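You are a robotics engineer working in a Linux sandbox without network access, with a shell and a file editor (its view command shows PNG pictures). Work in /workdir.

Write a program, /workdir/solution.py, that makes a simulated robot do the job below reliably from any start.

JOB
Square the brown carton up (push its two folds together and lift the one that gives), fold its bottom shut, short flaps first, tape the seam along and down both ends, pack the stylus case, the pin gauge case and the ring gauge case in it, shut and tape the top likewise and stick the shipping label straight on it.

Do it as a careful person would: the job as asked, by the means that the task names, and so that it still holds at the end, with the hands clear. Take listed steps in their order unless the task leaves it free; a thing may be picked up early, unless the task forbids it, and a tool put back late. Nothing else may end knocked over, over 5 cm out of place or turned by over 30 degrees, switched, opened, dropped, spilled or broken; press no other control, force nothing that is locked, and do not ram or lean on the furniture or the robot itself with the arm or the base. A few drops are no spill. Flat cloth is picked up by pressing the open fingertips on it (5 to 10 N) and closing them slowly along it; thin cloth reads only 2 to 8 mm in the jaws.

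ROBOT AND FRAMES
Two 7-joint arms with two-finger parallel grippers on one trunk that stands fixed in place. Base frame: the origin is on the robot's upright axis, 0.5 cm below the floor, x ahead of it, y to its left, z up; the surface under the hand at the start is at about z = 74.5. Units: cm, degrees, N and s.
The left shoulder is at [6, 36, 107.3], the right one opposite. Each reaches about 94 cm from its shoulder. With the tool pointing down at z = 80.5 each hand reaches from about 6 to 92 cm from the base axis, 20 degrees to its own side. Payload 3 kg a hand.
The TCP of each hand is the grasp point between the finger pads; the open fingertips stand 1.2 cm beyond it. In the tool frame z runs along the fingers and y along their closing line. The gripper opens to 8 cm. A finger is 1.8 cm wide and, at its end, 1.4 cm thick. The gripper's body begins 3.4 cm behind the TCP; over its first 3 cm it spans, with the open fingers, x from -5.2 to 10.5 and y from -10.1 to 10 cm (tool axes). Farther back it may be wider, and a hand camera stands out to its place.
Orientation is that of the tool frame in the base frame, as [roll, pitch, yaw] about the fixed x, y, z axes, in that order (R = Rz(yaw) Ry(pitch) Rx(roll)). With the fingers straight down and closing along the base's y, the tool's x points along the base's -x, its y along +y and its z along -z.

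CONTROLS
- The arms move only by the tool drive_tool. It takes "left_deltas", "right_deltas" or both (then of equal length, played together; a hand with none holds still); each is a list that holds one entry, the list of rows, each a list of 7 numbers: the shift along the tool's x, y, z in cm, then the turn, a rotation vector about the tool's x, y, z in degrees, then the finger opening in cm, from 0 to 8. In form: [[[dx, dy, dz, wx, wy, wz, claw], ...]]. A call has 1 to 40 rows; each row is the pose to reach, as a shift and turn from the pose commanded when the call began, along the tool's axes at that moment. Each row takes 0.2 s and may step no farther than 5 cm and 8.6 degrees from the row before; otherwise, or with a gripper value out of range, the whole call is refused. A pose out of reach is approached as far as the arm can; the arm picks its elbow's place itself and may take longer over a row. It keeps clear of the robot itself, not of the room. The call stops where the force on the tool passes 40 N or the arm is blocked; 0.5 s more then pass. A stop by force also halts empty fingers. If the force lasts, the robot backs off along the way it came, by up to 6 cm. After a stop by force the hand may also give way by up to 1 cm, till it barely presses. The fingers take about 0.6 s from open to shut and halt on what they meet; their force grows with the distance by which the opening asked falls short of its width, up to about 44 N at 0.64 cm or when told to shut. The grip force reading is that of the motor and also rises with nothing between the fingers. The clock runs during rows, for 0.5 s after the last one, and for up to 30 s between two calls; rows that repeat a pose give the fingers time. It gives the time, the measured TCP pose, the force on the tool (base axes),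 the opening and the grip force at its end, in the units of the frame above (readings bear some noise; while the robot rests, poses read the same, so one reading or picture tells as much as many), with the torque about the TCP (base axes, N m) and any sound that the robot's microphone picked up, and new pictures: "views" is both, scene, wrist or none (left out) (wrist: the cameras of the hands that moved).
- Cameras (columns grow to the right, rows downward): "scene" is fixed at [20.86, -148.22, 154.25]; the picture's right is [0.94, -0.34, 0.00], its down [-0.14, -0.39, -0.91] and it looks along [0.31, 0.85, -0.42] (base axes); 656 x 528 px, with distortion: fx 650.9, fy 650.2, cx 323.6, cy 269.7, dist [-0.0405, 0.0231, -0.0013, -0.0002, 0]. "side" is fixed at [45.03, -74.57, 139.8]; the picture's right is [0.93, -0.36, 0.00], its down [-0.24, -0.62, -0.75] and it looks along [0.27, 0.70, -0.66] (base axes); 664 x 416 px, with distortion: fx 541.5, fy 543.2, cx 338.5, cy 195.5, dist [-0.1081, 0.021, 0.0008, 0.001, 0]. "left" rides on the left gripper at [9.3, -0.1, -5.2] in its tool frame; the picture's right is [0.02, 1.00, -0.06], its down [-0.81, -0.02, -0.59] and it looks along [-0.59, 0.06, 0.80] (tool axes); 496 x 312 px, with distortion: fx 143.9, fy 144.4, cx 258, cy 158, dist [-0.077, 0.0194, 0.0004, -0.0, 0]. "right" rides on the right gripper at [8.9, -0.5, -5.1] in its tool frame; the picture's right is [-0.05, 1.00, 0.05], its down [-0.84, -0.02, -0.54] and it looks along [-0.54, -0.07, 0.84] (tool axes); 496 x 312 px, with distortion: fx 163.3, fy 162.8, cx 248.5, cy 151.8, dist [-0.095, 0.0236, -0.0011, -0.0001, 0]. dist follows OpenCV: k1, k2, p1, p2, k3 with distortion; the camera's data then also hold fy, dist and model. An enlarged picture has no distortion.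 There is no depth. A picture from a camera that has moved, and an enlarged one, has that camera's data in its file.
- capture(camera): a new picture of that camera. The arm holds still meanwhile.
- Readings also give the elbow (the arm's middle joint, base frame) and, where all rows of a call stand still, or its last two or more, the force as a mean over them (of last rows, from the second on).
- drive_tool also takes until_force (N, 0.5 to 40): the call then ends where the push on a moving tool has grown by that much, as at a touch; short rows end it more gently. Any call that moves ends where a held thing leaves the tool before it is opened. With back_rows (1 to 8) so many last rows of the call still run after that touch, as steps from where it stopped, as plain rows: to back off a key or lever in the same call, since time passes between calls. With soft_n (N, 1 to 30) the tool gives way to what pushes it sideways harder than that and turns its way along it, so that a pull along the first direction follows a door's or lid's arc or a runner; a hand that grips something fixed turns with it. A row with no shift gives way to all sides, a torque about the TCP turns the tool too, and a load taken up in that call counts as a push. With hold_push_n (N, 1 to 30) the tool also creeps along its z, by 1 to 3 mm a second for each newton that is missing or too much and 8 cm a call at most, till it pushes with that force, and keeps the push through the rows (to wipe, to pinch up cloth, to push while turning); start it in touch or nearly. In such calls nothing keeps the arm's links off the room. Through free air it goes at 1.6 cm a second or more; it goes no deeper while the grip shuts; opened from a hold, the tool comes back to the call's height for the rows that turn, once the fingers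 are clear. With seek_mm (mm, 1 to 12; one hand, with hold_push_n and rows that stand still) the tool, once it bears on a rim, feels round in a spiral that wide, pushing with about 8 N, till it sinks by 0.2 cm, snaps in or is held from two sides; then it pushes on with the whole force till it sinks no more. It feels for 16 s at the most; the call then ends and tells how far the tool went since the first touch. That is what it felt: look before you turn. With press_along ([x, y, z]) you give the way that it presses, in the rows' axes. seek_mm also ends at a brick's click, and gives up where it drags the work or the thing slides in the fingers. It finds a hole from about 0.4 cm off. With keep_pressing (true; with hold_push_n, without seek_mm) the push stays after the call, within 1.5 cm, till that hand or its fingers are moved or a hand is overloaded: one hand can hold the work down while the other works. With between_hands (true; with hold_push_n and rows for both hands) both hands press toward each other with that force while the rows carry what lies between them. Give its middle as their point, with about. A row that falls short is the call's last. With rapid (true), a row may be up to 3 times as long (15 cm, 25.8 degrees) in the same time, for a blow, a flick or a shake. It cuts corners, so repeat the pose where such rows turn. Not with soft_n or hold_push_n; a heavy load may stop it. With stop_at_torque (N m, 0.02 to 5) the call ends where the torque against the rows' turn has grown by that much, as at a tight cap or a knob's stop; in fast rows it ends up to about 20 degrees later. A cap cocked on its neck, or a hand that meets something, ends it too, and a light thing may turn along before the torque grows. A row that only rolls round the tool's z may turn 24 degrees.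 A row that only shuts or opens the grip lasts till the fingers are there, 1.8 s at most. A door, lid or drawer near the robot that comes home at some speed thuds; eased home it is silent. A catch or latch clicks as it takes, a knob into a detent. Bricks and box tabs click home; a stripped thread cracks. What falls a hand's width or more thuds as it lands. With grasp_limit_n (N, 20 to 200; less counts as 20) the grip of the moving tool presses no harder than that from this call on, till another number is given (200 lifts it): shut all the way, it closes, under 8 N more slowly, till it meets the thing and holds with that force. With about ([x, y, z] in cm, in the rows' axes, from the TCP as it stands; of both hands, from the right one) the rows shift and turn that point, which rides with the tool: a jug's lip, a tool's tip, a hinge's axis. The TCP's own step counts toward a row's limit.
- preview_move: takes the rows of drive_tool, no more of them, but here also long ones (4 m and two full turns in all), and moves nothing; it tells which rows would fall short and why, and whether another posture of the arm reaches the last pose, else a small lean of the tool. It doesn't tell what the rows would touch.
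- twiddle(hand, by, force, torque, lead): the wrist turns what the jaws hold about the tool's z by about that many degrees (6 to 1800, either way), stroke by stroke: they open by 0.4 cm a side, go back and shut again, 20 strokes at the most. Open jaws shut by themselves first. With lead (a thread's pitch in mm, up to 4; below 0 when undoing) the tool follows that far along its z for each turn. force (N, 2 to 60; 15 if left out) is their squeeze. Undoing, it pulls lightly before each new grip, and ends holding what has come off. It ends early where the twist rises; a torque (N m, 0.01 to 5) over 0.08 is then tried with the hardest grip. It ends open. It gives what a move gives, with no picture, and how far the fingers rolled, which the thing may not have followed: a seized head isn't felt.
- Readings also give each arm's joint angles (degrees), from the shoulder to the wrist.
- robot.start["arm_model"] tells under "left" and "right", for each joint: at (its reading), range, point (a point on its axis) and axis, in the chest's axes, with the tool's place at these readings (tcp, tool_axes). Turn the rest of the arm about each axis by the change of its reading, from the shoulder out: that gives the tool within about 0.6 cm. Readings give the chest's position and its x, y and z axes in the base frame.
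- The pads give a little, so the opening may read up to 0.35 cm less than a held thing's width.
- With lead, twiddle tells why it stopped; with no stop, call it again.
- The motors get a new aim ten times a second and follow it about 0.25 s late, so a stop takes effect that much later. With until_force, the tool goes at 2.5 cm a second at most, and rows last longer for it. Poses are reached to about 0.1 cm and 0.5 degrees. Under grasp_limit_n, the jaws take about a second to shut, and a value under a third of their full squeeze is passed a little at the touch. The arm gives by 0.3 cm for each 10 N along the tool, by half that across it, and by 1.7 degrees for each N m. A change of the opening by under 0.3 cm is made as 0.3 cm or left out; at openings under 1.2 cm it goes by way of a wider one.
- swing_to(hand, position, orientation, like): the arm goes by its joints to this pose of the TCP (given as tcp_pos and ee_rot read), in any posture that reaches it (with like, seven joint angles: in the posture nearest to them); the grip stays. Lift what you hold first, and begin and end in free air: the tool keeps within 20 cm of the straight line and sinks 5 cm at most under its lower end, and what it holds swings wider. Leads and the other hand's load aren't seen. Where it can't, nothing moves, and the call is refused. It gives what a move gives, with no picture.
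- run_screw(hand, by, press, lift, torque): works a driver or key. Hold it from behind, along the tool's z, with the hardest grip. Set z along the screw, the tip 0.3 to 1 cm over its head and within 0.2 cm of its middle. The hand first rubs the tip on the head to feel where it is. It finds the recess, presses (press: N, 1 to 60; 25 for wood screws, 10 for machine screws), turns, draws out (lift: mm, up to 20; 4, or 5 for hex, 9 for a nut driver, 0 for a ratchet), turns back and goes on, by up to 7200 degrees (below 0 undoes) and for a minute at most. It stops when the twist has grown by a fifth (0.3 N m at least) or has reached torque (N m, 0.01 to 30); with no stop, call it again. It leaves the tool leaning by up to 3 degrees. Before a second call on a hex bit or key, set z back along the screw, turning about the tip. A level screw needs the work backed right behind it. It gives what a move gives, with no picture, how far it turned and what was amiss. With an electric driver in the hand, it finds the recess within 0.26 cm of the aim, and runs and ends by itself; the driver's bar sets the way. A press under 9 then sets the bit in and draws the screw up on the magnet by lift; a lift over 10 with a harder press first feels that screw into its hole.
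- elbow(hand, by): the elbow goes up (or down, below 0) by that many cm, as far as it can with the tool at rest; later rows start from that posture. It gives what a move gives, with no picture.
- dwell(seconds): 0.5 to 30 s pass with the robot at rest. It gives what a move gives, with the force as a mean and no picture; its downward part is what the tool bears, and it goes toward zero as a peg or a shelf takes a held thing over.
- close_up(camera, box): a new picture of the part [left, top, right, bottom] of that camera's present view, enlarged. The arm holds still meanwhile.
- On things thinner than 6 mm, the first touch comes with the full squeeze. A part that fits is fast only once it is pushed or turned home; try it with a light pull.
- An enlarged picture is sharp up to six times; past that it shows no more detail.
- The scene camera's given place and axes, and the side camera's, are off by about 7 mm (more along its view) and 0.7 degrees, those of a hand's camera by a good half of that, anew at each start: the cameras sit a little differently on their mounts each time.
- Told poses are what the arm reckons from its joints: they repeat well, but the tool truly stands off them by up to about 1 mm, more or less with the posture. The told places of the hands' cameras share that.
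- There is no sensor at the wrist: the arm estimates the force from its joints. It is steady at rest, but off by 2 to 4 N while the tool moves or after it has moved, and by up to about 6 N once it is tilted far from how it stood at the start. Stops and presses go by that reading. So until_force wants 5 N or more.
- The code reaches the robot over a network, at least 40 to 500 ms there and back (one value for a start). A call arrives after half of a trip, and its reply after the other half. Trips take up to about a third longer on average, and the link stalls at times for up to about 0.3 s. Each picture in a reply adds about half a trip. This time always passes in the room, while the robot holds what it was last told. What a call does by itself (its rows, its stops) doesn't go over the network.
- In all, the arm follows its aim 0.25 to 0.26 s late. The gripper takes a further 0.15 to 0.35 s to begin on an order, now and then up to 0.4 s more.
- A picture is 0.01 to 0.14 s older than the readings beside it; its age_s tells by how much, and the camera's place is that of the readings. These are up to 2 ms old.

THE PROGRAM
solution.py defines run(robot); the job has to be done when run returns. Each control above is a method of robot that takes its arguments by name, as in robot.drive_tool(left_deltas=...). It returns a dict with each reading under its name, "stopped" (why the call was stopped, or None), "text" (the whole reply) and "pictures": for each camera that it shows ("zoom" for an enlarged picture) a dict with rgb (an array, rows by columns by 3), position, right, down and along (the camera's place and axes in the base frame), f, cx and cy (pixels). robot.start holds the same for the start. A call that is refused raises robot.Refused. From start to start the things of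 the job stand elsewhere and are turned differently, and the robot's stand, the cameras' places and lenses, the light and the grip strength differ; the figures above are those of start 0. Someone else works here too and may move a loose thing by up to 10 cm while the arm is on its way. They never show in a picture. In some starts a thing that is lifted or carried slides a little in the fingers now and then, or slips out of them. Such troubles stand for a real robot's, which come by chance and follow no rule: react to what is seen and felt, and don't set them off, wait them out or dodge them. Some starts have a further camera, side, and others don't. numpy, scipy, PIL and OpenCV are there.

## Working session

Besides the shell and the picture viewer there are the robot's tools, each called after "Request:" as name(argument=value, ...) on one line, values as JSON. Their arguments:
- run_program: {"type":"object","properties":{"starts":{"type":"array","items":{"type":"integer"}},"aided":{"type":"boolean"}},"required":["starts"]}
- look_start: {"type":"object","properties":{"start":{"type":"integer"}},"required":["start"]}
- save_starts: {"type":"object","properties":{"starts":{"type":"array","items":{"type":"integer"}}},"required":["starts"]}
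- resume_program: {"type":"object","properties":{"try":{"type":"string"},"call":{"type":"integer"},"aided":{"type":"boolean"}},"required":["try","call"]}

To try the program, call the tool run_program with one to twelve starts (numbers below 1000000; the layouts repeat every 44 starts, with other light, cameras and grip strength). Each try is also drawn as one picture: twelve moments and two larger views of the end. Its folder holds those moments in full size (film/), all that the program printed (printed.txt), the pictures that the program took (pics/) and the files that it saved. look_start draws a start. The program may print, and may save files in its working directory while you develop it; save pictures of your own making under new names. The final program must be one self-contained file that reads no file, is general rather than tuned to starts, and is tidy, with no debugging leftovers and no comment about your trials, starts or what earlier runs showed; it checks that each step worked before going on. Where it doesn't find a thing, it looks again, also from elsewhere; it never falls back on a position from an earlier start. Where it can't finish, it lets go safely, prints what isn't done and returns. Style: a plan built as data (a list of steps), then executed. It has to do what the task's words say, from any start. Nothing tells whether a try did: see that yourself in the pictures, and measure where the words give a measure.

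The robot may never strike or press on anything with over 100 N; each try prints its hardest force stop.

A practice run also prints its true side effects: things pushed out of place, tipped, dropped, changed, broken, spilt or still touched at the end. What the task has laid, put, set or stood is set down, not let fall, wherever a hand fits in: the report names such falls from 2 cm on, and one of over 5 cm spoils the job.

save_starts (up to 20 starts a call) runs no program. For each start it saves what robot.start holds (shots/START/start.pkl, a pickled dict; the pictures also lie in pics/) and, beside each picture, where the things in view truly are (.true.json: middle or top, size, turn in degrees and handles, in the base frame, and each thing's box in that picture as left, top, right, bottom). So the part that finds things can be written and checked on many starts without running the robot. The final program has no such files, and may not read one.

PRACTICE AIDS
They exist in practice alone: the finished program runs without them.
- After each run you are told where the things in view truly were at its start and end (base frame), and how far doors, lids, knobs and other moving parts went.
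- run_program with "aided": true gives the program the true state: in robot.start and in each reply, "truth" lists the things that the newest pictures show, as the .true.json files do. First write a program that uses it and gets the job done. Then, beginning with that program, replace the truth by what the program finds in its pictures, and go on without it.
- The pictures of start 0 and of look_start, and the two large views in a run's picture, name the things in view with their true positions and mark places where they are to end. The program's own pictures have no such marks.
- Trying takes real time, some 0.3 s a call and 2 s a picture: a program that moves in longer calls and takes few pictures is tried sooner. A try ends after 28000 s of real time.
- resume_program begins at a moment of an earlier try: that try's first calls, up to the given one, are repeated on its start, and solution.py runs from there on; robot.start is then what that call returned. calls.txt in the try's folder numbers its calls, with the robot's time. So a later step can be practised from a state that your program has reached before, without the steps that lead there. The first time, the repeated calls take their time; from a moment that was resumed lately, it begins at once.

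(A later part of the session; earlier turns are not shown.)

```bash
cd /workdir && cat src/60_job.py src/90_plan.py
```

```text
# ---------------------------------------------------------------- looking, travelling and carrying

def twist(hand, T):
    """By how many degrees a pose turns the wrist farther than is easy."""
    arm = bearing(T[:3, 3] - SHOULDER[hand])
    return max(abs(wrap(SIDE[hand] * (bearing(np.cross(T[:3, 1], Z)) - arm) + 30)) - 110, 0)


def underway(A, B, share):
    """A pose between two others that never turns the hand through facing backward."""
    a, b = (cv2.Rodrigues(T[:3, :3] @ down(0).T)[0] for T in (A, B))
    return pose(A[:3, 3] + share * (B[:3, 3] - A[:3, 3]), cv2.Rodrigues(a + share * (b - a))[0] @ down(0))


class Load(namedtuple('Load', 'name grasp')):
    """A thing in a hand, with the hand's pose in the thing's frame."""

    def bodies(self):
        return [apply(inverse(self.grasp), body) for body in KINDS[self.name].bulk(np.array([0, 0, 0, 0, 1.]))]


class Worker:
    """Knows the bench and the carton, and moves the hands and the things about between them."""

    def __init__(self, robot):
        self.rig = Rig(robot)
        self.bench = self.size = self.carton = None
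        self.state, self.rim = 'flat', 0
        self.held, self.homes = {}, {}

    def shape(self):
        return flat_carton if self.state == 'flat' else open_carton(self.size, self.rim, self.state == 'lying')

    def bodies(self):
        return self.shape()(self.carton)

    def frame(self, yaw=None):
        """The carton's frame; of its two likes the one that points nearest to a yaw."""
        if yaw is not None:
            self.carton[2] = yaw + wrap(self.carton[2] - yaw, 180)
        return frame_of(self.carton)

    def way_to(self, hand, station):
        """A way for a hand and its load over the top of everything on the bench."""
        ceiling = max(np.concatenate(self.bodies())[:, 2].max(), self.carton[3] + 8) + 3
        start, (goal, opening) = self.rig.aim[hand], station
        points = np.concatenate([hand_points(8)] + (self.held[hand].bodies() if hand in self.held else []))

        def raised(T, longest):
            return within(hand, shifted(T, max(ceiling - apply(T, points)[:, 2].min(), 0) * Z), longest)
        A, B = raised(start, 69), raised(goal, 69)
        return [A] + [(raised(underway(A, B, k / 4), 66), opening) for k in (1, 2, 3)] + [B, goal]

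    def travel(self, goals):
        """Take hands to their stations; an arm that can't follow in a line goes by its joints."""
        hands = [hand for hand in goals if max(apart(self.rig.aim[hand], goals[hand][0])) > .5]
        pace = (14, 30) if self.held else (20, 42)
        try:
            if hands:
                self.rig.move({hand: self.way_to(hand, goals[hand]) for hand in hands}, *pace)
        except OutOfReach:
            for hand in sorted(hands, key=lambda hand: -goals[hand][0][2, 3]):
                way = self.way_to(hand, goals[hand])
                if len(hands) > 1:
                    self.travel({hand: goals[hand]})
                else:
                    self.rig.swing(hand, within(hand, shifted(way[-2], 4 * Z), 66))
                    self.rig.move({hand: [(way[-2], goals[hand][1]), way[-1]]}, *pace)

    def lookout(self, hand, aside=0):
        """Where a hand waits and watches the carton."""
        x, y, _, z = self.carton[:4]
        place = [max(x - 18, 38), y + SIDE[hand] * (28 + aside), z + 40]
        return pose(place, rot(Z, -35 * SIDE[hand]) @ rot(Y, -16) @ down(0)), 0

    def reach(self, hand, goal, opening):
        """Take one hand to a pose while the other keeps out of its way."""
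        other = OTHER[hand]
        aside = max(SIDE[other] * (goal[1, 3] - self.carton[1]) + 4, 0)
        self.travel({hand: (goal, opening), other: self.lookout(other, aside)})

    def rest(self):
        self.travel({hand: self.lookout(hand) for hand in HANDS})
        for hand in HANDS:
            if np.abs(self.rig.reading[hand + '_joint angles'])[[0, 2, 4]].max() > 75:
                self.rig.swing(hand, self.rig.aim[hand])

    def watch(self, slack=(0, 0, 0)):
        """Step back and see how the carton and the things stand now. Slack is for its corners and flaps."""
        for attempt in range(2):
            self.rest()
            if attempt:
                self.rig.move({hand: shifted(self.rig.aim[hand], [-3, 4 * SIDE[hand], 7]) for hand in HANDS})
            views = [self.rig.look(hand) for hand in HANDS]
            _, values = search(self.shape(), self.carton, 'card', views, 12 + 8 * attempt, range(-36, 37, 6), cell=1)
            support, values = fit(self.shape(), values, (3, 3, 15, 0, *slack), 'card', views, (3, 2, 1.4, 1, .6, .4))
            self.report('carton', support, values, self.shape(), views)
            if support > .5:
                self.carton = values
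                return self.review(views)
        raise Failed('the carton does not stand as it should')

    def report(self, *_):
        pass

    def without(self, views, name):
        """The views with the carton and all things but one left out."""
        others = self.bodies() + self.bench.bulk(set(self.bench.things) - {name, FEEDER})
        return [view.without(others) for view in views]

    def review(self, views):
        """Follow the loose things that are no longer where they were."""
        for name in set(self.bench.things) - {FEEDER}:
            kind, values = KINDS[name], self.bench.things[name]
            clear = [view for view in self.without(views, name) if view.read(view.clear, skin(kind.shape(values))).mean() > .9]
            if clear:
                here, there = (find_near(kind, values, clear, radius) for radius in (1, 13))
                if there[0] > max(here[0] + .15, .45):
                    self.bench.things[name] = there[1]
                    self.report(name + ' moved', *there, kind.shape, clear)
        return views

    def sight(self, hand, name):
        """Look at a thing from a hand near it, and tell how far it is from where it was."""
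        kind, known = KINDS[name], self.bench.things[name]
        views = self.without([self.rig.look(hand)], name)
        score, values = max(find_near(kind, known, views, 2), find_near(kind, known, views, 13),
                            key=lambda match: match[0] - .01 * np.linalg.norm((match[1] - known)[:2]))
        self.report(name, score, values, kind.shape, views)
        if score < .42:
            self.seek(name)
            return np.inf
        views = [self.rig.look(hand, np.concatenate(kind.shape(values)))]
        support, values = fit(kind.shape, values, [1, 1, 10, 0, .05], kind.colour, views, (.8, .5, .3))
        self.report(name, support, values, kind.shape, views)
        values[2] = known[2] + wrap(values[2] - known[2], kind.symmetry)
        self.bench.things[name] = values
        return np.linalg.norm((values - known)[:3] / [1, 1, 6])

    def seek(self, name):
        """Search the whole bench for a thing."""
        views = self.without(self.overview(), name)
        self.bench.things[name] = self.identify(name, views, self.bench.z)

    def overview(self):
        """Pictures of the whole bench from both hands, the near part first."""
        views = []
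        for pitch in (-8, 18):
            stations = {hand: (pose([38, 24 * SIDE[hand] - 4, 119], rot(Z, yaw) @ rot(Y, -pitch) @ down(0)), 0)
                        for hand, yaw in ((LEFT, -20), (RIGHT, 0))}
            self.rig.move(stations) if views or self.carton is None else self.travel(stations)
            views += [self.rig.look(hand) for hand in HANDS]
        return views

    def identify(self, name, views, z):
        """Pick a thing out of an overview; enlarged pictures decide between close matches."""
        kind = KINDS[name]
        matches = find_anywhere(kind, views, z)
        rivals = [m for k, m in enumerate(matches) if m[0] > matches[0][0] - .15
                  and all(np.linalg.norm((m[1] - better[1])[:2]) > 4 for better in matches[:k])]
        for k, (score, values) in enumerate(rivals if len(rivals) > 1 else []):
            close = [self.rig.look(hand, np.concatenate(kind.shape(values))) for hand in HANDS]
            support, values = fit(kind.shape, values, [1, 1, 10, 0, .05], kind.colour, close, (1, .6, .4))
            self.report(name + ' rival', support, values, kind.shape, close)
            rivals[k] = score + support, values
        score, values = max(rivals, key=lambda match: match[0])
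        self.report(name, score, values, kind.shape, [])
        if score < .3:
            raise Failed(f'the {name} is not to be seen')
        return values

    # ------------------------------------------------------------ loose things

    def hindrance(self, hand, tools, opening, name):
        """What speaks against each of some poses of a hand at a thing."""
        tools = np.array(tools)
        bodies = self.bench.leaflet + self.bodies() + self.bench.bulk(set(self.bench.things) - {name})
        wrists = tools[:, None, :3, 3] - 20.7 * tools[:, None, :3, 2]
        forearms = wrists + np.linspace(.1, .4, 8)[:, None] * (SHOULDER[hand] + 11 * Z - wrists) - 9 * Z
        points = np.concatenate([spread(tools, hand_points(opening)), forearms], 1)
        return (30 * self.bench.crowding(bodies, points, (0, 1, 2)) ** 3 + 30 * (points[..., 2].min(1) < self.bench.z + .2)
                + strain(hand, tools[:, None], 67) ** 3 / 2 + np.array([twist(hand, T) for T in tools]) / 4)

    def grasps(self, name):
        """Ways to take a thing as (cost, hand, grasp in the thing's frame, opening), the best first."""
        if name == GUN:
            return [(0, RIGHT, gun_grasp(), 6)]
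        values = self.bench.things[name]
        length, width, height = np.multiply(CASES[name], values[4])
        forms = list(product(range(0, 360, KINDS[name].symmetry), range(-45, 21, 5), (0, -12, 12), (-.22, 0, .22)))
        grasps = [level(0, 0, height - .45 + abs(roll) / 30, yaw) @ pose(share * length * X, rot(X, roll) @ rot(Y, -pitch) @ down(0))
                  for yaw, pitch, roll, share in forms]
        awkward = np.array([abs(pitch) / 20 + abs(roll) / 4 + 3 * (share + .22) for _, pitch, roll, share in forms])
        found = []
        for hand, opening in product(HANDS, (min(width + 3, 8), width + 1.4)):
            costs = self.hindrance(hand, frame_of(values) @ grasps, opening, name) + awkward + (opening < width + 2)
            found += [(cost + (hand == RIGHT), hand, grasp, opening) for cost, grasp in zip(costs, grasps)]
        return sorted(found, key=lambda way: way[0])

    def take(self, name):
        """Pick a thing up. Gives the hand."""
        rig = self.rig
        for _ in range(6):
            cost, hand, grasp, opening = self.grasps(name)[0]
            if cost > 11:
                self.draw_near(name)
                continue
            goal = frame_of(self.bench.things[name]) @ grasp
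            self.reach(hand, shifted(goal @ pose(-4 * Z), (11 if name == GUN else 5) * Z), 8)
            if self.sight(hand, name) > 1.5:
                continue
            goal = frame_of(self.bench.things[name]) @ grasp
            rig.move({hand: [(goal @ pose(-4 * Z), opening)] * 3})
            if not rig.move({hand: goal}, 6, until_force=12):
                if abs(rig.grip(hand, 0) / WIDTHS[name] - 1) < .22:
                    self.held[hand] = Load(name, grasp)
                    self.homes.setdefault(name, self.bench.things.pop(name))
                    rig.move({hand: shifted(goal @ pose(-2 * Z), 4 * Z)}, 8)
                    return hand
                rig.grip(hand, opening)
            rig.move({hand: goal @ pose(-5 * Z)})
        raise Failed(f'the {name} could not be picked up')

    def set_down(self, hand, values):
        """Put what a hand holds on the bench."""
        rig, (name, grasp) = self.rig, self.held[hand]
        goal = frame_of(values) @ grasp
        self.reach(hand, shifted(goal, 3 * Z), 0)
        rig.move({hand: shifted(goal, -.15 * Z)}, 2.5, until_force=8)
        rig.grip(hand, min(WIDTHS[name] + 3, 8))
        del self.held[hand]
        self.bench.things[name] = values.copy()
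        rig.move({hand: rig.aim[hand] @ pose(-6 * Z)})

    def draw_near(self, name):
        """Drag a case that no hand can close on toward the robot, with the fingertips on its lid."""
        rig = self.rig

        def choose():
            values = self.bench.things[name]
            length, width, height = np.multiply(CASES[name], values[4])
            ways = []
            for hand, share in product(HANDS, (0, -.4, .4)):
                point = apply(frame_of(values), [share * (length - width), 0, height])
                yaw = bearing(point - SHOULDER[hand])
                forms = list(product((0, -30, 30), range(0, 41, 5)))
                tools = [touching(rot(Z, yaw + turn) @ rot(Y, -pitch) @ down(0), point, -Z) for turn, pitch in forms]
                costs = self.hindrance(hand, tools, 0, name) + np.abs(forms).sum(1) / 30 + 3 * abs(share)
                ways.append((costs.min(), hand, tools[costs.argmin()], yaw))
            return min(ways, key=lambda way: way[0])[1:]
        hand, goal, yaw = choose()
        self.reach(hand, shifted(goal @ pose(-5 * Z), 4 * Z), 8)
        before = self.bench.things[name]
        if self.sight(hand, name) > 1.5:
            return
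        values = self.bench.things[name]
        goal = shifted(goal, np.r_[(values - before)[:2], 0])
        pulls = [-9 * heading(yaw + turn) for turn in (0, -20, 20, -40, 40, -60, 60)]
        points = np.r_[skin(KINDS[name].bulk(values)), sweep([(goal, 0)])]
        others = self.bench.leaflet + self.bodies() + self.bench.bulk(set(self.bench.things) - {name})
        pull = min(pulls, key=lambda by: self.bench.crowding(others, np.linspace(points, points + by, 6)).sum())
        rig.move({hand: [(shifted(goal, 2 * Z), 0)] * 3})
        rig.shift(hand, -3 * Z, 1.5, until_force=6)
        rig.move({hand: [shifted(rig.aim[hand], -.2 * Z), shifted(rig.aim[hand], pull - .2 * Z)]}, 4)
        rig.shift(hand, 4 * Z)
        values[:2] += pull[:2]

    def set_aside(self, name, swept):
        """Put a case down where the work doesn't sweep."""
        start = self.bench.things[name]
        hand = self.take(name)
        places, room = self.bench.free_places(swept, self.bodies() + self.bench.bulk(self.bench.cases()))
        costs = np.linalg.norm(places - [52, 26 * SIDE[hand], self.bench.z], axis=1) / 8 - room
        options = [(costs[k], np.r_[places[k, :2], start[2] + turn, start[3:]])
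                   for k in np.argsort(costs)[:60] for turn in range(-90, 91, 30)] + [(20, start)]
        tools = [frame_of(values) @ self.held[hand].grasp for _, values in options]
        costs = (self.hindrance(hand, tools, 8, name) + [cost for cost, _ in options]
                 + [abs(bearing(np.cross(T[:3, 1], Z))) / 60 for T in tools])
        self.set_down(hand, options[costs.argmin()][1])

    # ------------------------------------------------------------ the carton's place

    def settle(self, needs, slack=(0, 0, 0)):
        """Bring the carton to a spot with room for the next stage, setting aside cases that are in the way."""
        flat = self.state == 'flat'
        for _ in range(8):
            spot, swept = self.bench.spot(needs, self.carton, 360 if flat else 180)
            start = self.carton[:3].copy()
            goal = np.r_[spot[:2, 3], start[2] + wrap(bearing(spot[:, 0]) - start[2], 360 if flat else 180)]
            there = np.linalg.norm((goal - start) / [1, 1, 5]) < 1.6
            self.report('spot', self.bench.cost, goal, None, [])
            if not there:
                footing = lowest(apply(inverse(self.frame()), skin(self.bodies()))) * [1, 1, 0]
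                route, crossed = self.bench.route(start, goal, footing)
                swept = np.r_[swept, crossed]
            cases = self.bench.in_the_way(swept)
            if cases:
                self.set_aside(min(cases, key=lambda name: self.grasps(name)[0][0]), swept)
            elif there:
                return
            else:
                (self.drag if flat else self.lead)(route)
                self.carton[:3] = goal
            self.watch(slack)
        raise Failed('no room could be made for the carton')

    def best_hold(self, holds, route):
        """The hand and the hold on the carton that follow a route most easily."""
        def cost(choice):
            hand, hold = choice
            tools = np.array([self.frame()] + route) @ hold
            return (self.hindrance(hand, tools, 8, None).max() + strain(hand, tools, 55) / 10
                    + max(abs(bearing(np.cross(T[:3, 1], Z))) for T in tools) / 90)
        return min(product(HANDS, holds), key=cost)

    def drag(self, route):
        """Slide the flat carton along, with the open fingertips pressed on its middle."""
        rig, top = self.rig, .8 + .035 * self.size.width + FINGERTIP
        hand, hold = self.best_hold([pose(top * Z, down(yaw)) for yaw in range(0, 360, 20)], route)
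        self.reach(hand, shifted(self.frame() @ hold, 1.5 * Z), 8)
        rig.move({hand: shifted(self.frame() @ hold, -.45 * Z)}, 2)
        rig.move({hand: [shifted(frame @ hold, -.45 * Z) for frame in route]}, 7, 25)
        rig.shift(hand, 4 * Z)

    def lead(self, route):
        """Slide the standing carton along by one of its long flaps."""
        rig, size = self.rig, self.size
        aside = (size.width / 2 + .2) * sin(self.carton[4]) - (size.flap - 1.2) * sin(self.carton[6])
        holds = [pose([0, side * aside, self.rim + size.flap - 1.2], down(yaw)) for side in (1, -1) for yaw in (0, 180)]
        hand, hold = self.best_hold(holds, route)
        self.travel({hand: (shifted(self.frame() @ hold, 4 * Z), 4), OTHER[hand]: self.lookout(OTHER[hand], 10)})
        rig.move({hand: self.frame() @ hold}, 6)
        if not .15 < rig.grip(hand, 0) < .9:
            raise Failed('the flap is not between the fingers')
        rig.move({hand: [shifted(frame @ hold, .5 * Z) for frame in [self.frame()] + route] + [route[-1] @ hold]}, 7, 25)
        rig.grip(hand, 4)
        rig.shift(hand, 5 * Z)


# ---------------------------------------------------------------- the plan

Step = namedtuple('Step', 'what action arguments', defaults=[()])
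PLAN = [
    Step('measure the flat carton', Packer.measure_carton),
    Step('survey the bench', Packer.survey_bench),
    Step('square the carton up', Packer.square_up),
    Step('stand it bottom up', Packer.stand_up),
    Step('fold the short bottom flaps', Packer.fold_shorts),
    Step('fold the long bottom flaps', Packer.fold_longs),
    Step('tape the bottom', Packer.tape_seam),
    Step('put the tape gun back', Packer.return_gun),
    Step('turn the carton over', Packer.turn_over),
    Step('spread the top flaps', Packer.spread_top),
    Step('pack the stylus case', Packer.pack, (STYLI,)),
    Step('pack the pin gauge case', Packer.pack, (PINS,)),
    Step('pack the ring gauge case', Packer.pack, (RING,)),
    Step('raise the top flaps', Packer.gather_top),
    Step('fold the short top flaps', Packer.fold_shorts),
    Step('fold the long top flaps', Packer.fold_longs),
    Step('tape the top', Packer.tape_seam),
    Step('put the tape gun back', Packer.return_gun),
]
ATTEMPTS = 3


def carry_out(packer, step):
    """Try a step until it works, and tell whether it did."""
    for _ in range(ATTEMPTS):
        try:
            step.action(packer, *step.arguments)
            return True
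        except Failed as failure:
            print(f'Could not {step.what}: {failure}.')
        try:
            packer.recover()
        except Failed as failure:
            print(f'Could not step back: {failure}.')
    return False


def run(robot):
    packer = Packer(robot)
    for done, step in enumerate(PLAN):
        if not carry_out(packer, step):
            print('Not done: ' + '; '.join(left.what for left in PLAN[done:]) + '.')
            return
```

```bash
cd /workdir && cat src/70_steps.py
```

```text
# ---------------------------------------------------------------- the steps

CREASING = 5  # seconds for which a crease is held, so that it sets


class Packer(Worker):
    """The steps of the plan. Each starts from what it sees and raises Failed unless it has worked."""

    def measure_carton(self):
        """Find the flat carton, feel the bench's height through it and true up both cameras on it."""
        rig = self.rig
        views = self.overview()
        for view in views[:2]:
            view.balance(block(range(40, 85), range(-70, 20), (74.5,)))
        self.carton = read_slots(views, find_flat_carton(views[:2]))
        middle = self.carton[[0, 1, 3]]
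        for hand, turn in ((LEFT, 30), (LEFT, -30), (RIGHT, -45), (RIGHT, 45)):
            goal = within(hand, eyeing(middle, bearing(middle - SHOULDER[hand]) + turn, 34, 31), 64)
            self.travel({hand: (goal, 8), OTHER[hand]: self.lookout(OTHER[hand], 8)})
            views.append(rig.look(hand))
        for view in views[4:]:
            _, values = search(flat_carton, self.carton, 'card', [view], 12, (0,), cell=1)
            if np.linalg.norm((values - self.carton)[:2]) > 3.5:
                raise Failed('the carton moved while it was measured')
        self.travel({RIGHT: (pose(middle + 5 * Z, down(wrap(self.carton[2], 180))), 8)})
        if not rig.shift(RIGHT, -6 * Z, 1.5, until_force=7):
            raise Failed('the carton was not felt')
        rig.shift(RIGHT, -.3 * Z)
        self.carton[3] = rig.tool(RIGHT)[2, 3] - FINGERTIP - .74 - .035 * self.carton[6]
        rig.shift(RIGHT, 4 * Z)
        for _ in range(2):
            support, self.carton = calibrate(views, self.carton)
            self.carton = read_slots(views, self.carton)
        self.report('carton', support, self.carton, flat_carton, [])
        if support < .7:
            raise Failed('the pictures of the carton disagree')
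        length, breadth, width = self.carton[4:]
        self.size = Size(length - width, width, breadth - width - .15)

    def survey_bench(self):
        """Find the tools, the cases, the leaflet and the bench's edge."""
        views, z, things = self.overview(), self.carton[3], {}
        edge = find_edge(views[:2], self.carton)
        views = [view.without(self.bodies()) for view in views]
        for name, kind in KINDS.items():
            things[name] = self.identify(name, views, z)
            views = [view.without((kind.shape if name == FEEDER else kind.bulk)(things[name])) for view in views]
        self.bench = Bench(z, edge, find_leaflet(views[2:], z), find_clutter(views, z), things)

    def square_up(self):
        """Push the two folds together, lift the one that gives and bend the carton past square."""
        rig, size = self.rig, self.size
        self.watch()
        self.settle(needs_to_open(size))
        frame = self.frame()
        e = frame[:3, 0]

        def both(stations, speed, **options):
            return rig.move(placed(frame, dict(zip(HANDS, map(list, zip(*stations))))), speed, **options)

        def squeezing(by, lift):
            return stop_fold(size, by + .2), lift_fold(size, 2, (.2 - by) * X + lift * Z)
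        self.travel(placed(frame, {hand: moved(station, 3 * Z) for hand, station in zip(HANDS, squeezing(-1.2, 0))}))
        both([squeezing(-1.2, .05)], 5)
        lift = .1 + rig.aim[RIGHT][2, 3] - rig.tool(RIGHT)[2, 3]
        by, push = 0, 0
        while push < 5:
            by += .15
            if by > 1.3:
                raise Failed('the folds are not felt')
            both([squeezing(by, lift)], 2)
            push = (rig.force(RIGHT) - rig.force(LEFT)) @ e / 2
        both([squeezing(by + .05, 2)], 2)
        both([squeezing(by + .7, 2)], .7)
        arc = [(stop_fold(size, np.interp(corner, (12, 40, 64), (by + .9, by + .2, .1)), corner),
                lift_fold(size, corner, -np.interp(corner, (12, 30, 76), (by + .3, .3, .1)) * (X * cos(corner) + Z * sin(corner))))
               for corner in range(12, 77, 4)]
        if both(arc[:9], 5, until_force=14):
            raise Failed('the fold does not give')
        both(arc[9:], 3)
        press = .6
        for _ in range(2):
            rig.move({RIGHT: placed(frame, lift_fold(size, 77, -press * Z))}, 2)
            press += np.clip((16 - rig.force(RIGHT)[2]) * .035, -.4, .4)
        if rig.force(RIGHT)[2] < 7:
            raise Failed('the carton has not risen')
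        both([(stop_fold(size, (77 - corner) / 8, 76), lift_fold(size, corner, -press * Z)) for corner in range(78, 91, 4)], 3)
        rig.move({LEFT: placed(frame, [moved(stop_fold(size, -5, 76), 2 * Z), moved(stop_fold(size, -13), 16 * Z)])})
        corners = [*range(90, 131, 5), 131, 131, *range(130, 54, -5)]
        depths = [press - .25 * ramp(c, 110, 120) for c in corners[:11]] + [np.interp(c, (75, 95), (.1, press - .25)) for c in corners[11:]]
        bending = [placed(frame, lift_fold(size, corner, -depth * Z)) for corner, depth in zip(corners, depths)]
        rig.move({RIGHT: bending[:11]}, 7)
        rig.move({RIGHT: bending[11:]}, 7)
        rig.shift(RIGHT, 2 * e + 3 * Z)
        self.state, self.rim = 'lying', size.flap + size.height
        self.carton = np.r_[apply(frame, (cos(57) - 1) * size.width / 2 * X)[:2], self.carton[2:4], 57, 0, 0]
        self.watch((20, 0, 0))

    def stand_up(self):
        """Stand the carton on its top flaps, by one of its bottom flaps."""
        rig, size, frame, corner = self.rig, self.size, self.frame(), self.carton[4]
        pinch = frame @ raise_tube(size, corner, 90, 0)
        self.travel({RIGHT: (pinch @ pose(-4 * Z), 3.5)})
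        rig.move({RIGHT: pinch}, 6)
        if not .15 < rig.grip(RIGHT, 0) < .9:
            raise Failed('the flap is not between the fingers')
        rig.move({RIGHT: [frame @ raise_tube(size, np.interp(tilt, (0, 90), (66, corner)), tilt, 3.5)
                          for tilt in range(90, -1, -10)]}, 8, 25)
        rig.move({RIGHT: frame @ raise_tube(size, 66, 0, -.3)}, 1.5, until_force=5)
        rig.grip(RIGHT, 3.5)
        rig.shift(RIGHT, 5 * Z)
        self.state, self.carton[4] = 'standing', 66
        self.watch((20, 0, 0))

    def fold_shorts(self):
        """Crease both short flaps at once, which also pulls the carton square."""
        rig, size, rim = self.rig, self.size, self.rim
        self.settle(needs_for_shorts(size, rim), (10, 0, 0))
        frame = self.frame(90)

        def both(*steps):
            return placed(frame, {hand: [push_short(size, rim, hand, *step) for step in steps] for hand in HANDS})
        self.travel({hand: way[0] for hand, way in both((0, 4.5)).items()})
        rig.move(both((0, 1.2), (0, 0)), 2.5)
        idle = rig.force(LEFT) + rig.force(RIGHT)
        rig.move(both(*((bend, 0) for bend in range(8, 117, 9))), 2.5)
        rig.wait(CREASING)
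        resistance = (rig.force(LEFT) + rig.force(RIGHT) - idle)[2]
        rig.move(both(*((bend, 0) for bend in (100, 85, 70, 55))), 2.5)
        rig.move({hand: shifted(rig.aim[hand], SIDE[hand] * 4 * frame[:3, 0] + 3 * Z) for hand in HANDS}, 8)
        self.carton[4:6] = 88, 57
        self.watch((5, 20, 0))
        if resistance < 6 or self.carton[4] < 82:
            raise Failed('the short flaps are not folded')

    def fold_longs(self):
        """Crease both long flaps over the short ones, which the left hand holds down at first."""
        rig, size, rim = self.rig, self.size, self.rim
        self.settle(needs_to_seal(size, rim, gun_grasp()), (5, 10, 0))
        frame, upright = self.frame(15), min(self.carton[6], 0)

        def riding(hand, bends, off=None):
            return placed(frame, [ride_long(size, rim, hand, bend, off) for bend in bends])
        holding = placed(frame, hold_shorts(size, rim))
        self.travel({LEFT: moved(holding[0], 2 * Z), RIGHT: riding(RIGHT, [upright], 1.5)[0]})
        rig.move({LEFT: holding}, 2.5)
        rig.move({RIGHT: riding(RIGHT, np.linspace(upright, 38, 5))}, 3)
        rig.shift(LEFT, 11 * Z, 10)
        self.travel({LEFT: self.lookout(LEFT)})
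        for hand, first in ((RIGHT, 40), (LEFT, upright)):
            if hand == LEFT:
                self.travel({LEFT: riding(LEFT, [first], 1.5)[0], RIGHT: self.lookout(RIGHT)})
            rig.move({hand: riding(hand, (*np.arange(first, 88, 10), 90))}, 3, 20)
            rig.wait(CREASING)
            rig.move({hand: riding(hand, (80, 70, 60), 0) + riding(hand, [50], .5) + riding(hand, [35], 2)}, 6)
        self.carton[4:] = 88, 85, 33
        self.watch((3, 0, 20))
        if self.carton[6] < 18:
            raise Failed('the long flaps have not stayed down')

    def raise_gun(self):
        """Hold the tape gun upright beside the carton and see how it sits in the fingers."""
        rig = self.rig
        self.take(GUN)
        rig.shift(RIGHT, 8 * (Z - X), 10)
        self.travel({RIGHT: placed(self.frame(15), show_gun(self.size, gun_grasp()))})
        tool = rig.tool(RIGHT)

        def shape(values):
            return [apply(tool @ inverse(gun_grasp(*values)), part) for part in GUN_PARTS]
        points = np.concatenate(shape(()))
        self.travel({LEFT: (within(LEFT, eyeing(points.mean(0), self.carton[2] - 45, 60, 31), 66), 8)})
        rig.look(LEFT)
        views = [rig.look(LEFT, points)]
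        support, values = max((fit(shape, (along, 2.6, droop), (2, .6, 8), 'black', views, (2, 1.4, 1, .6, .4))
                               for along, droop in product((5, 3), (2, 8, 13, 18))), key=lambda match: match[0])
        self.report('grasp', support, values, shape, views)
        if support < .4:
            raise Failed('the tape gun is not seen in the fingers')
        self.held[RIGHT] = Load(GUN, gun_grasp(*values))
        return gun_grasp(*values)

    def tape_seam(self):
        """Hold the long flaps shut and run the tape up the far end, along the seam and down the near end."""
        rig, size, rim = self.rig, self.size, self.rim
        grasp = self.raise_gun()
        frame = self.frame(15)
        course = {part: placed(frame, [roll_tape(grasp, *station) for station in stations])
                  for part, stations in tape_course(size, rim).items()}
        shutting = placed(frame, hold_longs(size, rim, self.carton[6]))
        self.travel({LEFT: moved(shutting[0], 2 * Z)})
        rig.move({LEFT: shutting}, 2.5)
        rig.move({RIGHT: course['start']}, 10)
        rig.heard = ''
        rig.move({RIGHT: course['up']}, 2.5)
        if 'rip' not in rig.heard:
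            raise Failed('the tape has not caught')
        holding = placed(frame, steady(size, rim))
        rig.move({LEFT: placed(frame, [moved(hold_longs(size, rim)[-1], by) for by in ([-1, .5, .7], [-4, 16, 2])])
                  + placed(frame, [moved(steady(size, rim), by) for by in ([0, 8, 6], .8 * Z)])}, 10)
        rig.move({LEFT: moved(holding, -.1 * Z)}, 1.5)
        rig.move({RIGHT: course['along']}, 4, 25)
        rig.move({RIGHT: course['down']}, 2.5)
        rig.move({RIGHT: course['cut']}, 4, 10)
        if 'snap' not in rig.heard:
            raise Failed('the tape has not been cut')
        rig.move({RIGHT: course['off']}, 6)
        self.travel({RIGHT: placed(frame, show_gun(size, grasp))})
        rig.move({LEFT: placed(frame, moved(steady(size, rim), [0, 2, 5]))}, 6)

    def return_gun(self):
        """Lay the tape gun where it lay."""
        if RIGHT not in self.held:
            self.take(GUN)
        self.set_down(RIGHT, self.homes[GUN])
        self.carton[4:] = 90, 90, 88
        self.watch((0, 0, 15))

    def turn_over(self):
        """Take the carton between both hands and roll it onto its taped bottom."""
        rig, size, frame = self.rig, self.size, self.frame(15)
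        diagonal = bearing(np.add(size, .8))
        turn = 90 - diagonal - self.carton[2]

        def both(*steps):
            return placed(frame, {hand: [roll_over(size, hand, *step) for step in steps] for hand in HANDS})
        self.travel({hand: way[0] for hand, way in both((0, 0, 0, 3.5)).items()})
        idle = rig.squeeze()
        for off in (-.3, -.5, -.7, -.9):
            rig.move(both((0, 0, 0, off)), 2)
            if rig.squeeze() - idle > 6:
                break
        else:
            raise Failed('the carton is not between the hands')
        rig.move(both(*((share * turn, 0, 10, off) for share in np.linspace(0, 1, 8)),
                      *((turn, roll, 10, off) for roll in range(10, 181, 10)), (turn, 180, 2, off)), 6, 25)
        rig.move(both((turn, 180, 0, off)), 2.5)
        rig.move(both((turn, 180, 0, 3.5)), 4)
        self.rim, self.carton[2], self.carton[4:] = size.height + .2, 90 + diagonal, (90, 0, 0)
        self.watch()

    def bend_top(self, station, long, there, back):
        """Take both hands through their stations on two facing top flaps, hold them and let them go."""
        def both(steps):
            return placed(self.frame(135), {hand: [station(self.size, hand, long, *step) for step in steps] for hand in HANDS})
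        self.travel({hand: way[0] for hand, way in both(there).items()})
        self.rig.move(both(there), 6)
        self.rig.wait(CREASING)
        self.rig.move(both(back), 6)

    def spread_top(self):
        """Bend the top flaps wide open, so that a hand gets deep enough to set the cases down."""
        self.settle(needs_to_pack(self.size))
        for long in (0, 1):
            self.bend_top(spread_flap, long, [(0, 1.5), *((flare, 0) for flare in range(0, 141, 10))], [(125, 0), (110, 0), (90, .5), (70, 1)])
        self.carton[5:] = -75
        self.watch((0, 15, 15))
        if self.carton[5:].max() > -55:
            raise Failed('the top flaps have not stayed open')

    def pack(self, name):
        """Lower a case into the carton until it or the hand touches."""
        rig = self.rig
        hand = self.take(name)
        goals = self.frame(135) @ list(berths(self.size, name, self.homes[name][4], self.held[hand].grasp))
        goal = min(goals, key=lambda T: twist(hand, T) + strain(hand, shifted(T, 12 * Z)[None], 55))
        self.reach(hand, shifted(goal, 9 * Z), 0)
        rig.move({hand: shifted(goal, -.4 * Z)}, 2.5, until_force=7)
        self.report('berth', rig.tool(hand)[2, 3] - goal[2, 3], (rig.tool(hand) @ inverse(self.held[hand].grasp))[2] - [0, 0, 0, self.bench.z + FLOOR], None, [])
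        peek(rig, self.carton[[0,1,3]] + 10*Z, 16); rig.look(hand) # dev
        if rig.tool(hand)[2, 3] > goal[2, 3] + 1.2:
            raise Failed(f'the {name} does not go in')
        rig.grip(hand, rig.opening(hand) + .9)
        del self.held[hand]
        rig.shift(hand, 7 * Z, 6)
        self.watch((0, 10, 10))

    def gather_top(self):
        """Bend the top flaps upright again, the long ones first, since upright short ones would block them."""
        for long in (1, 0):
            self.bend_top(gather_flap, long, [(78, 2), *((flare, 0) for flare in np.linspace(78, -17, 12))], [(5, 1.5)])
            self.carton[5 + long] = -1
        self.watch((0, 15, 15))
        if abs(self.carton[5:]).max() > 20:
            raise Failed('the top flaps do not stand upright')

    def recover(self):
        """After a mishap: put down what is still held, back away and find what has slipped out."""
        rig, lost = self.rig, []
        for hand, (name, grasp) in list(self.held.items()):
            if rig.opening(hand) < 1:
                frame = rig.tool(hand) @ inverse(self.held.pop(hand).grasp)
                self.bench.things[name] = np.r_[frame[:2, 3], self.homes[name][2:]]
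                lost.append((hand, name))
        rig.move({hand: (rig.aim[hand], 0 if hand in self.held else max(rig.claw[hand], 3)) for hand in HANDS})
        rig.move({hand: shifted(rig.aim[hand] @ pose(-3 * Z), 2 * Z) for hand in HANDS}, 5)
        for hand, (name, _) in list(self.held.items()):
            self.set_down(hand, self.homes[name])
        for hand, name in lost:
            self.seek(name)
```

```bash
cd /workdir && cat src/25_shapes.py && cat build.py xp.sh lg.sh sm.sh && cat dev/dbg2.py && cat dev/sub.py
```

```text
# ---------------------------------------------------------------- shapes of the hand and the things

def hand_parts(opening):
    """Convex parts that enclose the fingers and the gripper's body, in the tool frame."""
    inner = opening / 2 - .4
    fingers = [np.r_[block((-1.3, 1.3), (s * inner, s * (inner + 2.2)), (1.7,)),
                     block((-1.6, 1.6), (s * inner, s * (inner + 3.8)), (-3.5,))] for s in (1, -1)]
    return fingers + [block((-3, 2.6), (-10.4, 10.4), (-3.2, -5))]


def hand_points(opening):
    """Points on the fingers, the gripper, its camera and the wrist, in the tool frame."""
    fingers = [block((-.9, .9), (-y, y), (z,)) for y, z in np.linspace((opening / 2 + 1.4, 1.2), (opening / 2 + 2.6, -2.7), 5)]
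    return np.concatenate([*fingers, block((-1.9, 1.9), np.linspace(-10.2, 10.2, 21), (-3.5,)),
                           block((-2.4, 2.4), (-10.2, -7, 7, 10.2), (-5, -7, -9)), block((-5.2,), (-2, 2), (-5, -9.5)),
                           block((4, 6), (0,), (-4.7,)), block((8, 10.5), (-1.2, 1.2), (-4, -6.4)),
                           drum(0, 0, 5.5, (-14, -20, -27))[::2]])


def skin(bodies):
    """Points spread through convex bodies."""
    return np.concatenate([np.linspace(body[:, None], body, 9).reshape(-1, 3) for body in bodies])


def flat_carton(values):
    """The flat carton. Its x runs from the fold that stays to the fold that gives."""
    x, y, yaw, z, length, breadth, width = values
    a, b, rise = length / 2, breadth / 2, .035 * width
    lower = block((-a + .3, a - width - .3), (-b, b), (0, .4))
    upper = block((width - a + .3, a - .3), (-b, b), (rise + .4, rise + .8))
    slant = np.r_[block((.3,), (.45 - b, b - .45), (0, .4)), block((width - .3,), (.45 - b, b - .45), (rise, rise + .4))]
    return [apply(level(x, y, z, yaw), part) for part in (lower, upper, slant + [-a, 0, .4], slant + [a - width, 0, 0])]


class Size(namedtuple('Size', 'length width height')):
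    """The carton's measures between its creases."""

    @property
    def flap(self):
        return self.width / 2 + .2

    @property
    def tube(self):
        return self.height + 2 * self.flap


FLOOR = .75  # the height of the carton's floor on its two layers of flaps


def open_carton(size, rim, lying=False):
    """The shape of the opened carton, its x along the seam and its upper flaps hinged at the height rim.

    Its values are x, y, yaw, z, the angle of its corners and the bends of the short and the long flaps."""
    def shape(values):
        x, y, yaw, z, corner, short, long = values
        along, across = size.length / 2 * X, size.width / 2 * heading(corner)
        walls, flaps, slab = [], [], block((-1, 1), (-1, 1), (0, 1))
        for side, (out, hinge, bend, drop) in product((1, -1), ((along, across, short, .4), (across, along, long, 0))):
            inward = -side * unit(out - unit(hinge) * (out @ unit(hinge)))
            foot = side * out - .2 * inward
            edges = [hinge - .35 * unit(hinge), .2 * (inward * cos(bend) - Z * sin(bend)),
                     size.flap * (inward * sin(bend) + Z * cos(bend))]
            walls.append(foot + slab @ [hinge, .2 * inward, (rim if short else rim + size.flap - .2) * Z])
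            flaps.append(foot + (rim - drop) * Z + slab @ edges)
        parts = [np.concatenate(walls)] + flaps * bool(short)
        frame = level(x, y, z, yaw) @ (tipped(size, corner, 90) if lying else np.eye(4))
        return [apply(frame, part) for part in parts]
    return shape


def tipped(size, corner, tilt):
    """The standing carton's frame when it is tipped about its seam and just touches the bench."""
    middle = size.tube / 2 * cos(tilt) + (size.width * sin(corner) / 2 + .4) * sin(tilt)
    return pose(middle * Z, rot(X, tilt)) @ pose(-size.tube / 2 * Z)


def rigid(*parts):
    """A shape with the values x, y, yaw, z and scale."""
    return lambda values: [apply(frame_of(values), part * values[4]) for part in parts]


def frame_of(values):
    return level(*values[[0, 1, 3, 2]])


def box(length, width, height):
    return rigid(block((-length / 2, length / 2), (-width / 2, width / 2), (0, height)))


# The tape gun lies on its side; its x runs from the middle of the handle to the head.
HANDLE = block((-6, 6.8), (-1.1, 1.1), (1.4, 4.4))
ROLL = drum(12.8, 2.7, 5.5, (.5, 5.3))
ROLLER = np.array([23.4, -3.6, 2.9])
PLATE = np.r_[drum(*ROLLER[:2], .9, (0, .3)), block((7.2, 14.2), (-2, 4.4), (0, .3))]
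GUN_PARTS = HANDLE, ROLL, PLATE, np.r_[drum(*ROLLER[:2], 1.3, (.5, 5.3)), block((15,), (-2.5, 0), (.5, 5.3))]


def gun_grasp(along=5, depth=2.6, droop=8):
    """The right hand's pose on the gun's handle."""
    return pose([along, 0, depth], down(0) @ rot(Y, -droop))


# What a thing looks like, after how many degrees it looks the same again, and the room it takes up.
Kind = namedtuple('Kind', 'shape colour symmetry bulk')
GUN, FEEDER, PINS, STYLI, RING = 'tape gun', 'label feeder', 'pin gauge case', 'stylus case', 'ring gauge case'
CASES = {STYLI: (10.8, 3.2, 2.55), PINS: (8.4, 4.5, 2.95), RING: (5.3, 5.3, 3.15)}
KINDS = {
    GUN: Kind(rigid(HANDLE, drum(12.8, 2.7, 3.7, (5.4,))), 'red', 360, rigid(*GUN_PARTS)),
    FEEDER: Kind(box(11.4, 11.4, 7.4), 'black', 90, box(13.5, 13.5, 7.6)),
    PINS: Kind(box(*CASES[PINS]), 'red', 180, box(*CASES[PINS])),
    STYLI: Kind(box(*CASES[STYLI]), 'blue', 180, box(*CASES[STYLI])),
    RING: Kind(box(*CASES[RING]), 'brown', 90, box(*CASES[RING])),
}
WIDTHS = {GUN: 2.2, **{name: size[1] for name, size in CASES.items()}}
#!/usr/bin/env python3
"""build.py final | [from=RUN:STEP] [last=N] [go] [keep]"""
import sys, glob, base64, pickle, py_compile
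src = ''.join(open(f).read() for f in sorted(glob.glob('/workdir/src/*.py')))
opt = dict((a.split('=') + [1])[:2] for a in sys.argv[1:])
if 'final' in opt:
    src = src.replace("    def report(self, *_):\n        pass\n\n", "")
    src = ''.join(l for l in src.splitlines(True) if 'self.report(' not in l and '# dev' not in l)
else:
    state, first = '', 0
    if 'from' in opt:
        r, first = opt['from'].split(':'); d = glob.glob(f'/workdir/runs/{r}*')[0]; raw = open(f'{d}/state_{first}.pkl', 'rb').read()
        state = base64.b64encode(raw).decode(); print('resume', d, 'call', pickle.loads(raw)[-1])
    src += f"\nSTATE={state!r}\nFIRST={first};LAST={opt.get('last', 99)};STOP={'go' not in opt};KEEP={'keep' in opt}\n" + open('/workdir/dev/dbg.py').read() + open('/workdir/dev/dbg2.py').read()
open('/workdir/solution.py', 'w').write(src); py_compile.compile('/workdir/solution.py', doraise=True)
#!/bin/bash
# xp.sh [build args] <<E : dev build with an appended experiment that may redefine run / PLAN
/workdir/build.py "$@"; cat >> /workdir/solution.py; python3 -m py_compile /workdir/solution.py
#!/bin/bash
# lg.sh [run-prefix] [tail n] : log of a run + montage of its last fits/peeks in /tmp/m.png
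D=$(ls -d /workdir/runs/${1}* | sort -V | tail -1); echo $D; tail -${2:-200} $D/log.txt | cut -c1-260; cat $D/printed.txt
#!/bin/bash
# sm.sh RUN [n] : per start the last step and the n lines before each failure
for D in $(ls -d /workdir/runs/$1* | sort -V); do echo "### $(basename $D): $(grep '^==' $D/log.txt | tail -1)"; grep -B${2:-3} '^!!' $D/log.txt | cut -c1-${3:-230}; done
from PIL import Image
def report(self, what, score, values, shape, views):
    t = DBG['fresh'].get(what) or DBG['fresh'].get('red ' + what) or (what == 'carton' and self.state == 'standing' and DBG['fresh'].get('brown carton inside'))
    log(f'   {what} {score:.2f}', ' '.join(f'{v:.2f}' for v in values), *(['| true', t.get('centre', t.get('top')), t['yaw']] if t else []), angles() if what == 'carton' else '')
    if views: pickle.dump((what, self.state, self.size and tuple(self.size), self.rim, self.carton, values, [(v.picture, v.tool, v.clear > .5, {k: x for k, x in v.eye.items() if k != 'last'}) for v in views], dict(DBG['truth'])), open(f'rep_{views[-1].n:03d}_{what.split()[0]}.pkl', 'wb'))
    for v in views:
        im = v.picture['rgb'].copy(); bodies = shape(values); c = np.concatenate(bodies)
        a, b, s, n = outline(bodies, v)
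        for p in v.pixels(v.flat(c[a] + s * (c[b] - c[a]))):
            if abs(p).max() < 5000: cv2.circle(im, tuple(int(round(x)) for x in p), 1, (0, 255, 0), -1)
        Image.fromarray(im).save(f"fit_{v.n:03d}_{what.split()[0]}.jpg")
Worker.report = report
def dump(packer, k):
    rig = packer.rig; state = dict(packer.__dict__); del state['rig']
    eyes = {h: {a: b for a, b in e.items() if a != 'last'} for h, e in rig.eyes.items()}
    if state['bench']: state['bench'] = state['bench'].__dict__
    state['held'] = {h: tuple(l) for h, l in state['held'].items()}
    if state['size']: state['size'] = tuple(state['size'])
    pickle.dump((state, rig.aim, rig.claw, eyes, DBG['n']), open(f'state_{k}.pkl', 'wb'))
_init = Packer.__init__
def init(self, robot):
    _init(self, robot)
    if STATE:
        state, self.rig.aim, self.rig.claw, self.rig.eyes, DBG['n'] = pickle.loads(base64.b64decode(STATE))
        self.__dict__.update(state)
        for h in HANDS:
            if apart(self.rig.aim[h], self.rig.tool(h))[0] > 1.2: self.rig.aim[h], self.rig.claw[h] = self.rig.tool(h), round(self.rig.opening(h), 1)
        self.held = {h: Load(*l) for h, l in self.held.items()}
        if self.size: self.size = Size(*self.size)
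        if self.bench: b = Bench.__new__(Bench); b.__dict__ = self.bench; self.bench = b
Packer.__init__ = init
def peek(rig, p, r, cam='scene'):
    pic = DBG.get(cam) or DBG.setdefault(cam, rig.call('capture', camera=cam)['pictures'][cam])
    d = np.asarray(p) - pic['position']; z = d @ pic['along']; c = np.array([d @ pic['right'], d @ pic['down']]) / z * pic['f'] + [pic['cx'], pic['cy']]
    size = np.array(pic['rgb'].shape[1::-1]); half = size * min(pic['f'] * r / z / size[1], .5); c = np.clip(c, half, size - half)
    rig.call('close_up', camera=cam, box=[int(x) for x in np.r_[c - half, c + half]])
def wrapped(k, step):
    def action(packer, *a):
        if DBG.get('step') != k: dump(packer, k)
        DBG['step'] = k
        log(f"== {k} {step.what} (call {DBG['n']})")
        try: return step.action(packer, *a)
        except Exception as e:
            log('!!', repr(e)[:300] if isinstance(e, Failed) else traceback.format_exc()[-900:], [f'{f.name}:{f.lineno}' for f in traceback.extract_tb(e.__traceback__)][1:5])
            if packer.carton is not None: peek(packer.rig, packer.carton[[0, 1, 3]] + 10 * Z, 28)
            if STOP: raise KeyboardInterrupt
            raise
    return step._replace(action=action)
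PLAN = [wrapped(k, s) for k, s in enumerate(PLAN)][FIRST:LAST]
_run = run
def run(robot):
    packers = []
    def keep(self, robot): init(self, robot); packers.append(self)
    Packer.__init__ = keep
    try:
        _run(robot); dump(packers[0], DBG.get('step', 98) + 1); log(f"== end (call {DBG['n']})")
    except KeyboardInterrupt: pass
    except Exception: log('!! crash', traceback.format_exc()[-600:])
    if KEEP: pickle.dump(DBG, open('data.pkl', 'wb'))
def sub(f,a,b):
    import glob
    f=glob.glob(f'/workdir/src/{f}*')[0] if isinstance(f,int) else f
    s=open(f).read(); assert s.count(a)==1,(f,a,s.count(a)); open(f,'w').write(s.replace(a,b))
```

```bash
cd /workdir && cat dev/dbg.py | head -120; ls runs | tail -12
```

```text
# ================= development layer
import pickle, base64, traceback, time
np.set_printoptions(precision=2, suppress=True, linewidth=200)
def log(*a):
    with open('log.txt', 'a') as f: print(*a, file=f)
DBG = {'n': 0, 'truth': {}, 'fresh': {}, 'views': []}
_call, _drive, _look = Rig.call, Rig.drive, Rig.look
def call(self, control, **kw):
    DBG['n'] += 1
    r = _call(self, control, **kw)
    if r.get('truth'):
        DBG['fresh'] = {t['name']: t for t in r['truth']}; DBG['truth'].update(DBG['fresh'])
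    if control == 'swing_to': log(f"#{DBG['n']} t={r['t']} swing", kw['hand'], np.array(r[kw['hand'] + '_joint angles']).round())
    return r
def drive(self, paths, options):
    try: return _drive(self, paths, options)
    finally:
        r = self.reading; msg = f"#{DBG['n']} t={r['t']}"
        for h, p in paths.items():
            e = apart(p[-1][0], self.tool(h))
            msg += f" {h[0]}:{self.tool(h)[:3,3].round(1)} e={e[0]:.2f} F={self.force(h).round()} g={self.opening(h):.1f}"
            q = np.array(r[h + '_joint angles'])
            if min((q - [-166, -99, -166, 6, -165, -33, -209]).min(), ([166, 99, 166, 174, 165, 179, 119] - q).min()) < 6: msg += f" q={q.round()}"
            if r[h + '_elbow'][1] * SIDE[h] < 16: msg += f" el={np.round(r[h + '_elbow'])}"
        skip = ('stops so far', 't:', 'left_', 'right_', 'chest', 'truth')
        extra = ' | '.join(l for l in r['text'].split('\n') if l and not l.startswith(skip) and 'joints allow' not in l)
        log(' '.join(msg.replace('. ', ' ').replace('.]', ']').split()), angles(), 'TOUCH' if 'as was asked' in extra else extra[:220])
def angles():
    return ' '.join(f"{''.join(w[0] for w in n[13:].split()[:2])}={t['now']:.0f}" for n, t in sorted(DBG['fresh'].items()) if 'now' in t and n.startswith('brown') and abs(t['now']) > 1.6 and n[13:] not in ('back wall',) and not (abs(t['now'] - 90) < 1.2 and ('wall' in n or 'bottom' in n))) + place()
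def place():
    t = DBG['fresh'].get('brown carton inside')
    if not t: return ''
    now = np.r_[t.get('centre', t.get('top')), t['yaw']]
    if abs(now - DBG.get('place', 0)).max() < .25: return ''
    DBG['place'] = now
    return ' @' + ','.join(f'{v:g}' for v in now)
def look(self, hand, at=None):
    v = _look(self, hand, at); v.n = DBG['n']
    DBG['views'].append((DBG['n'], hand, v.picture, v.tool, self.opening(hand), dict(DBG['fresh'])))
    return v
Rig.call, Rig.drive, Rig.look = call, drive, look
089_start2
090_start2
091_start2
092_start2
093_start2
094_start2
095_start2
096_start1
096_start2
096_start23
096_start7
097_start2
```

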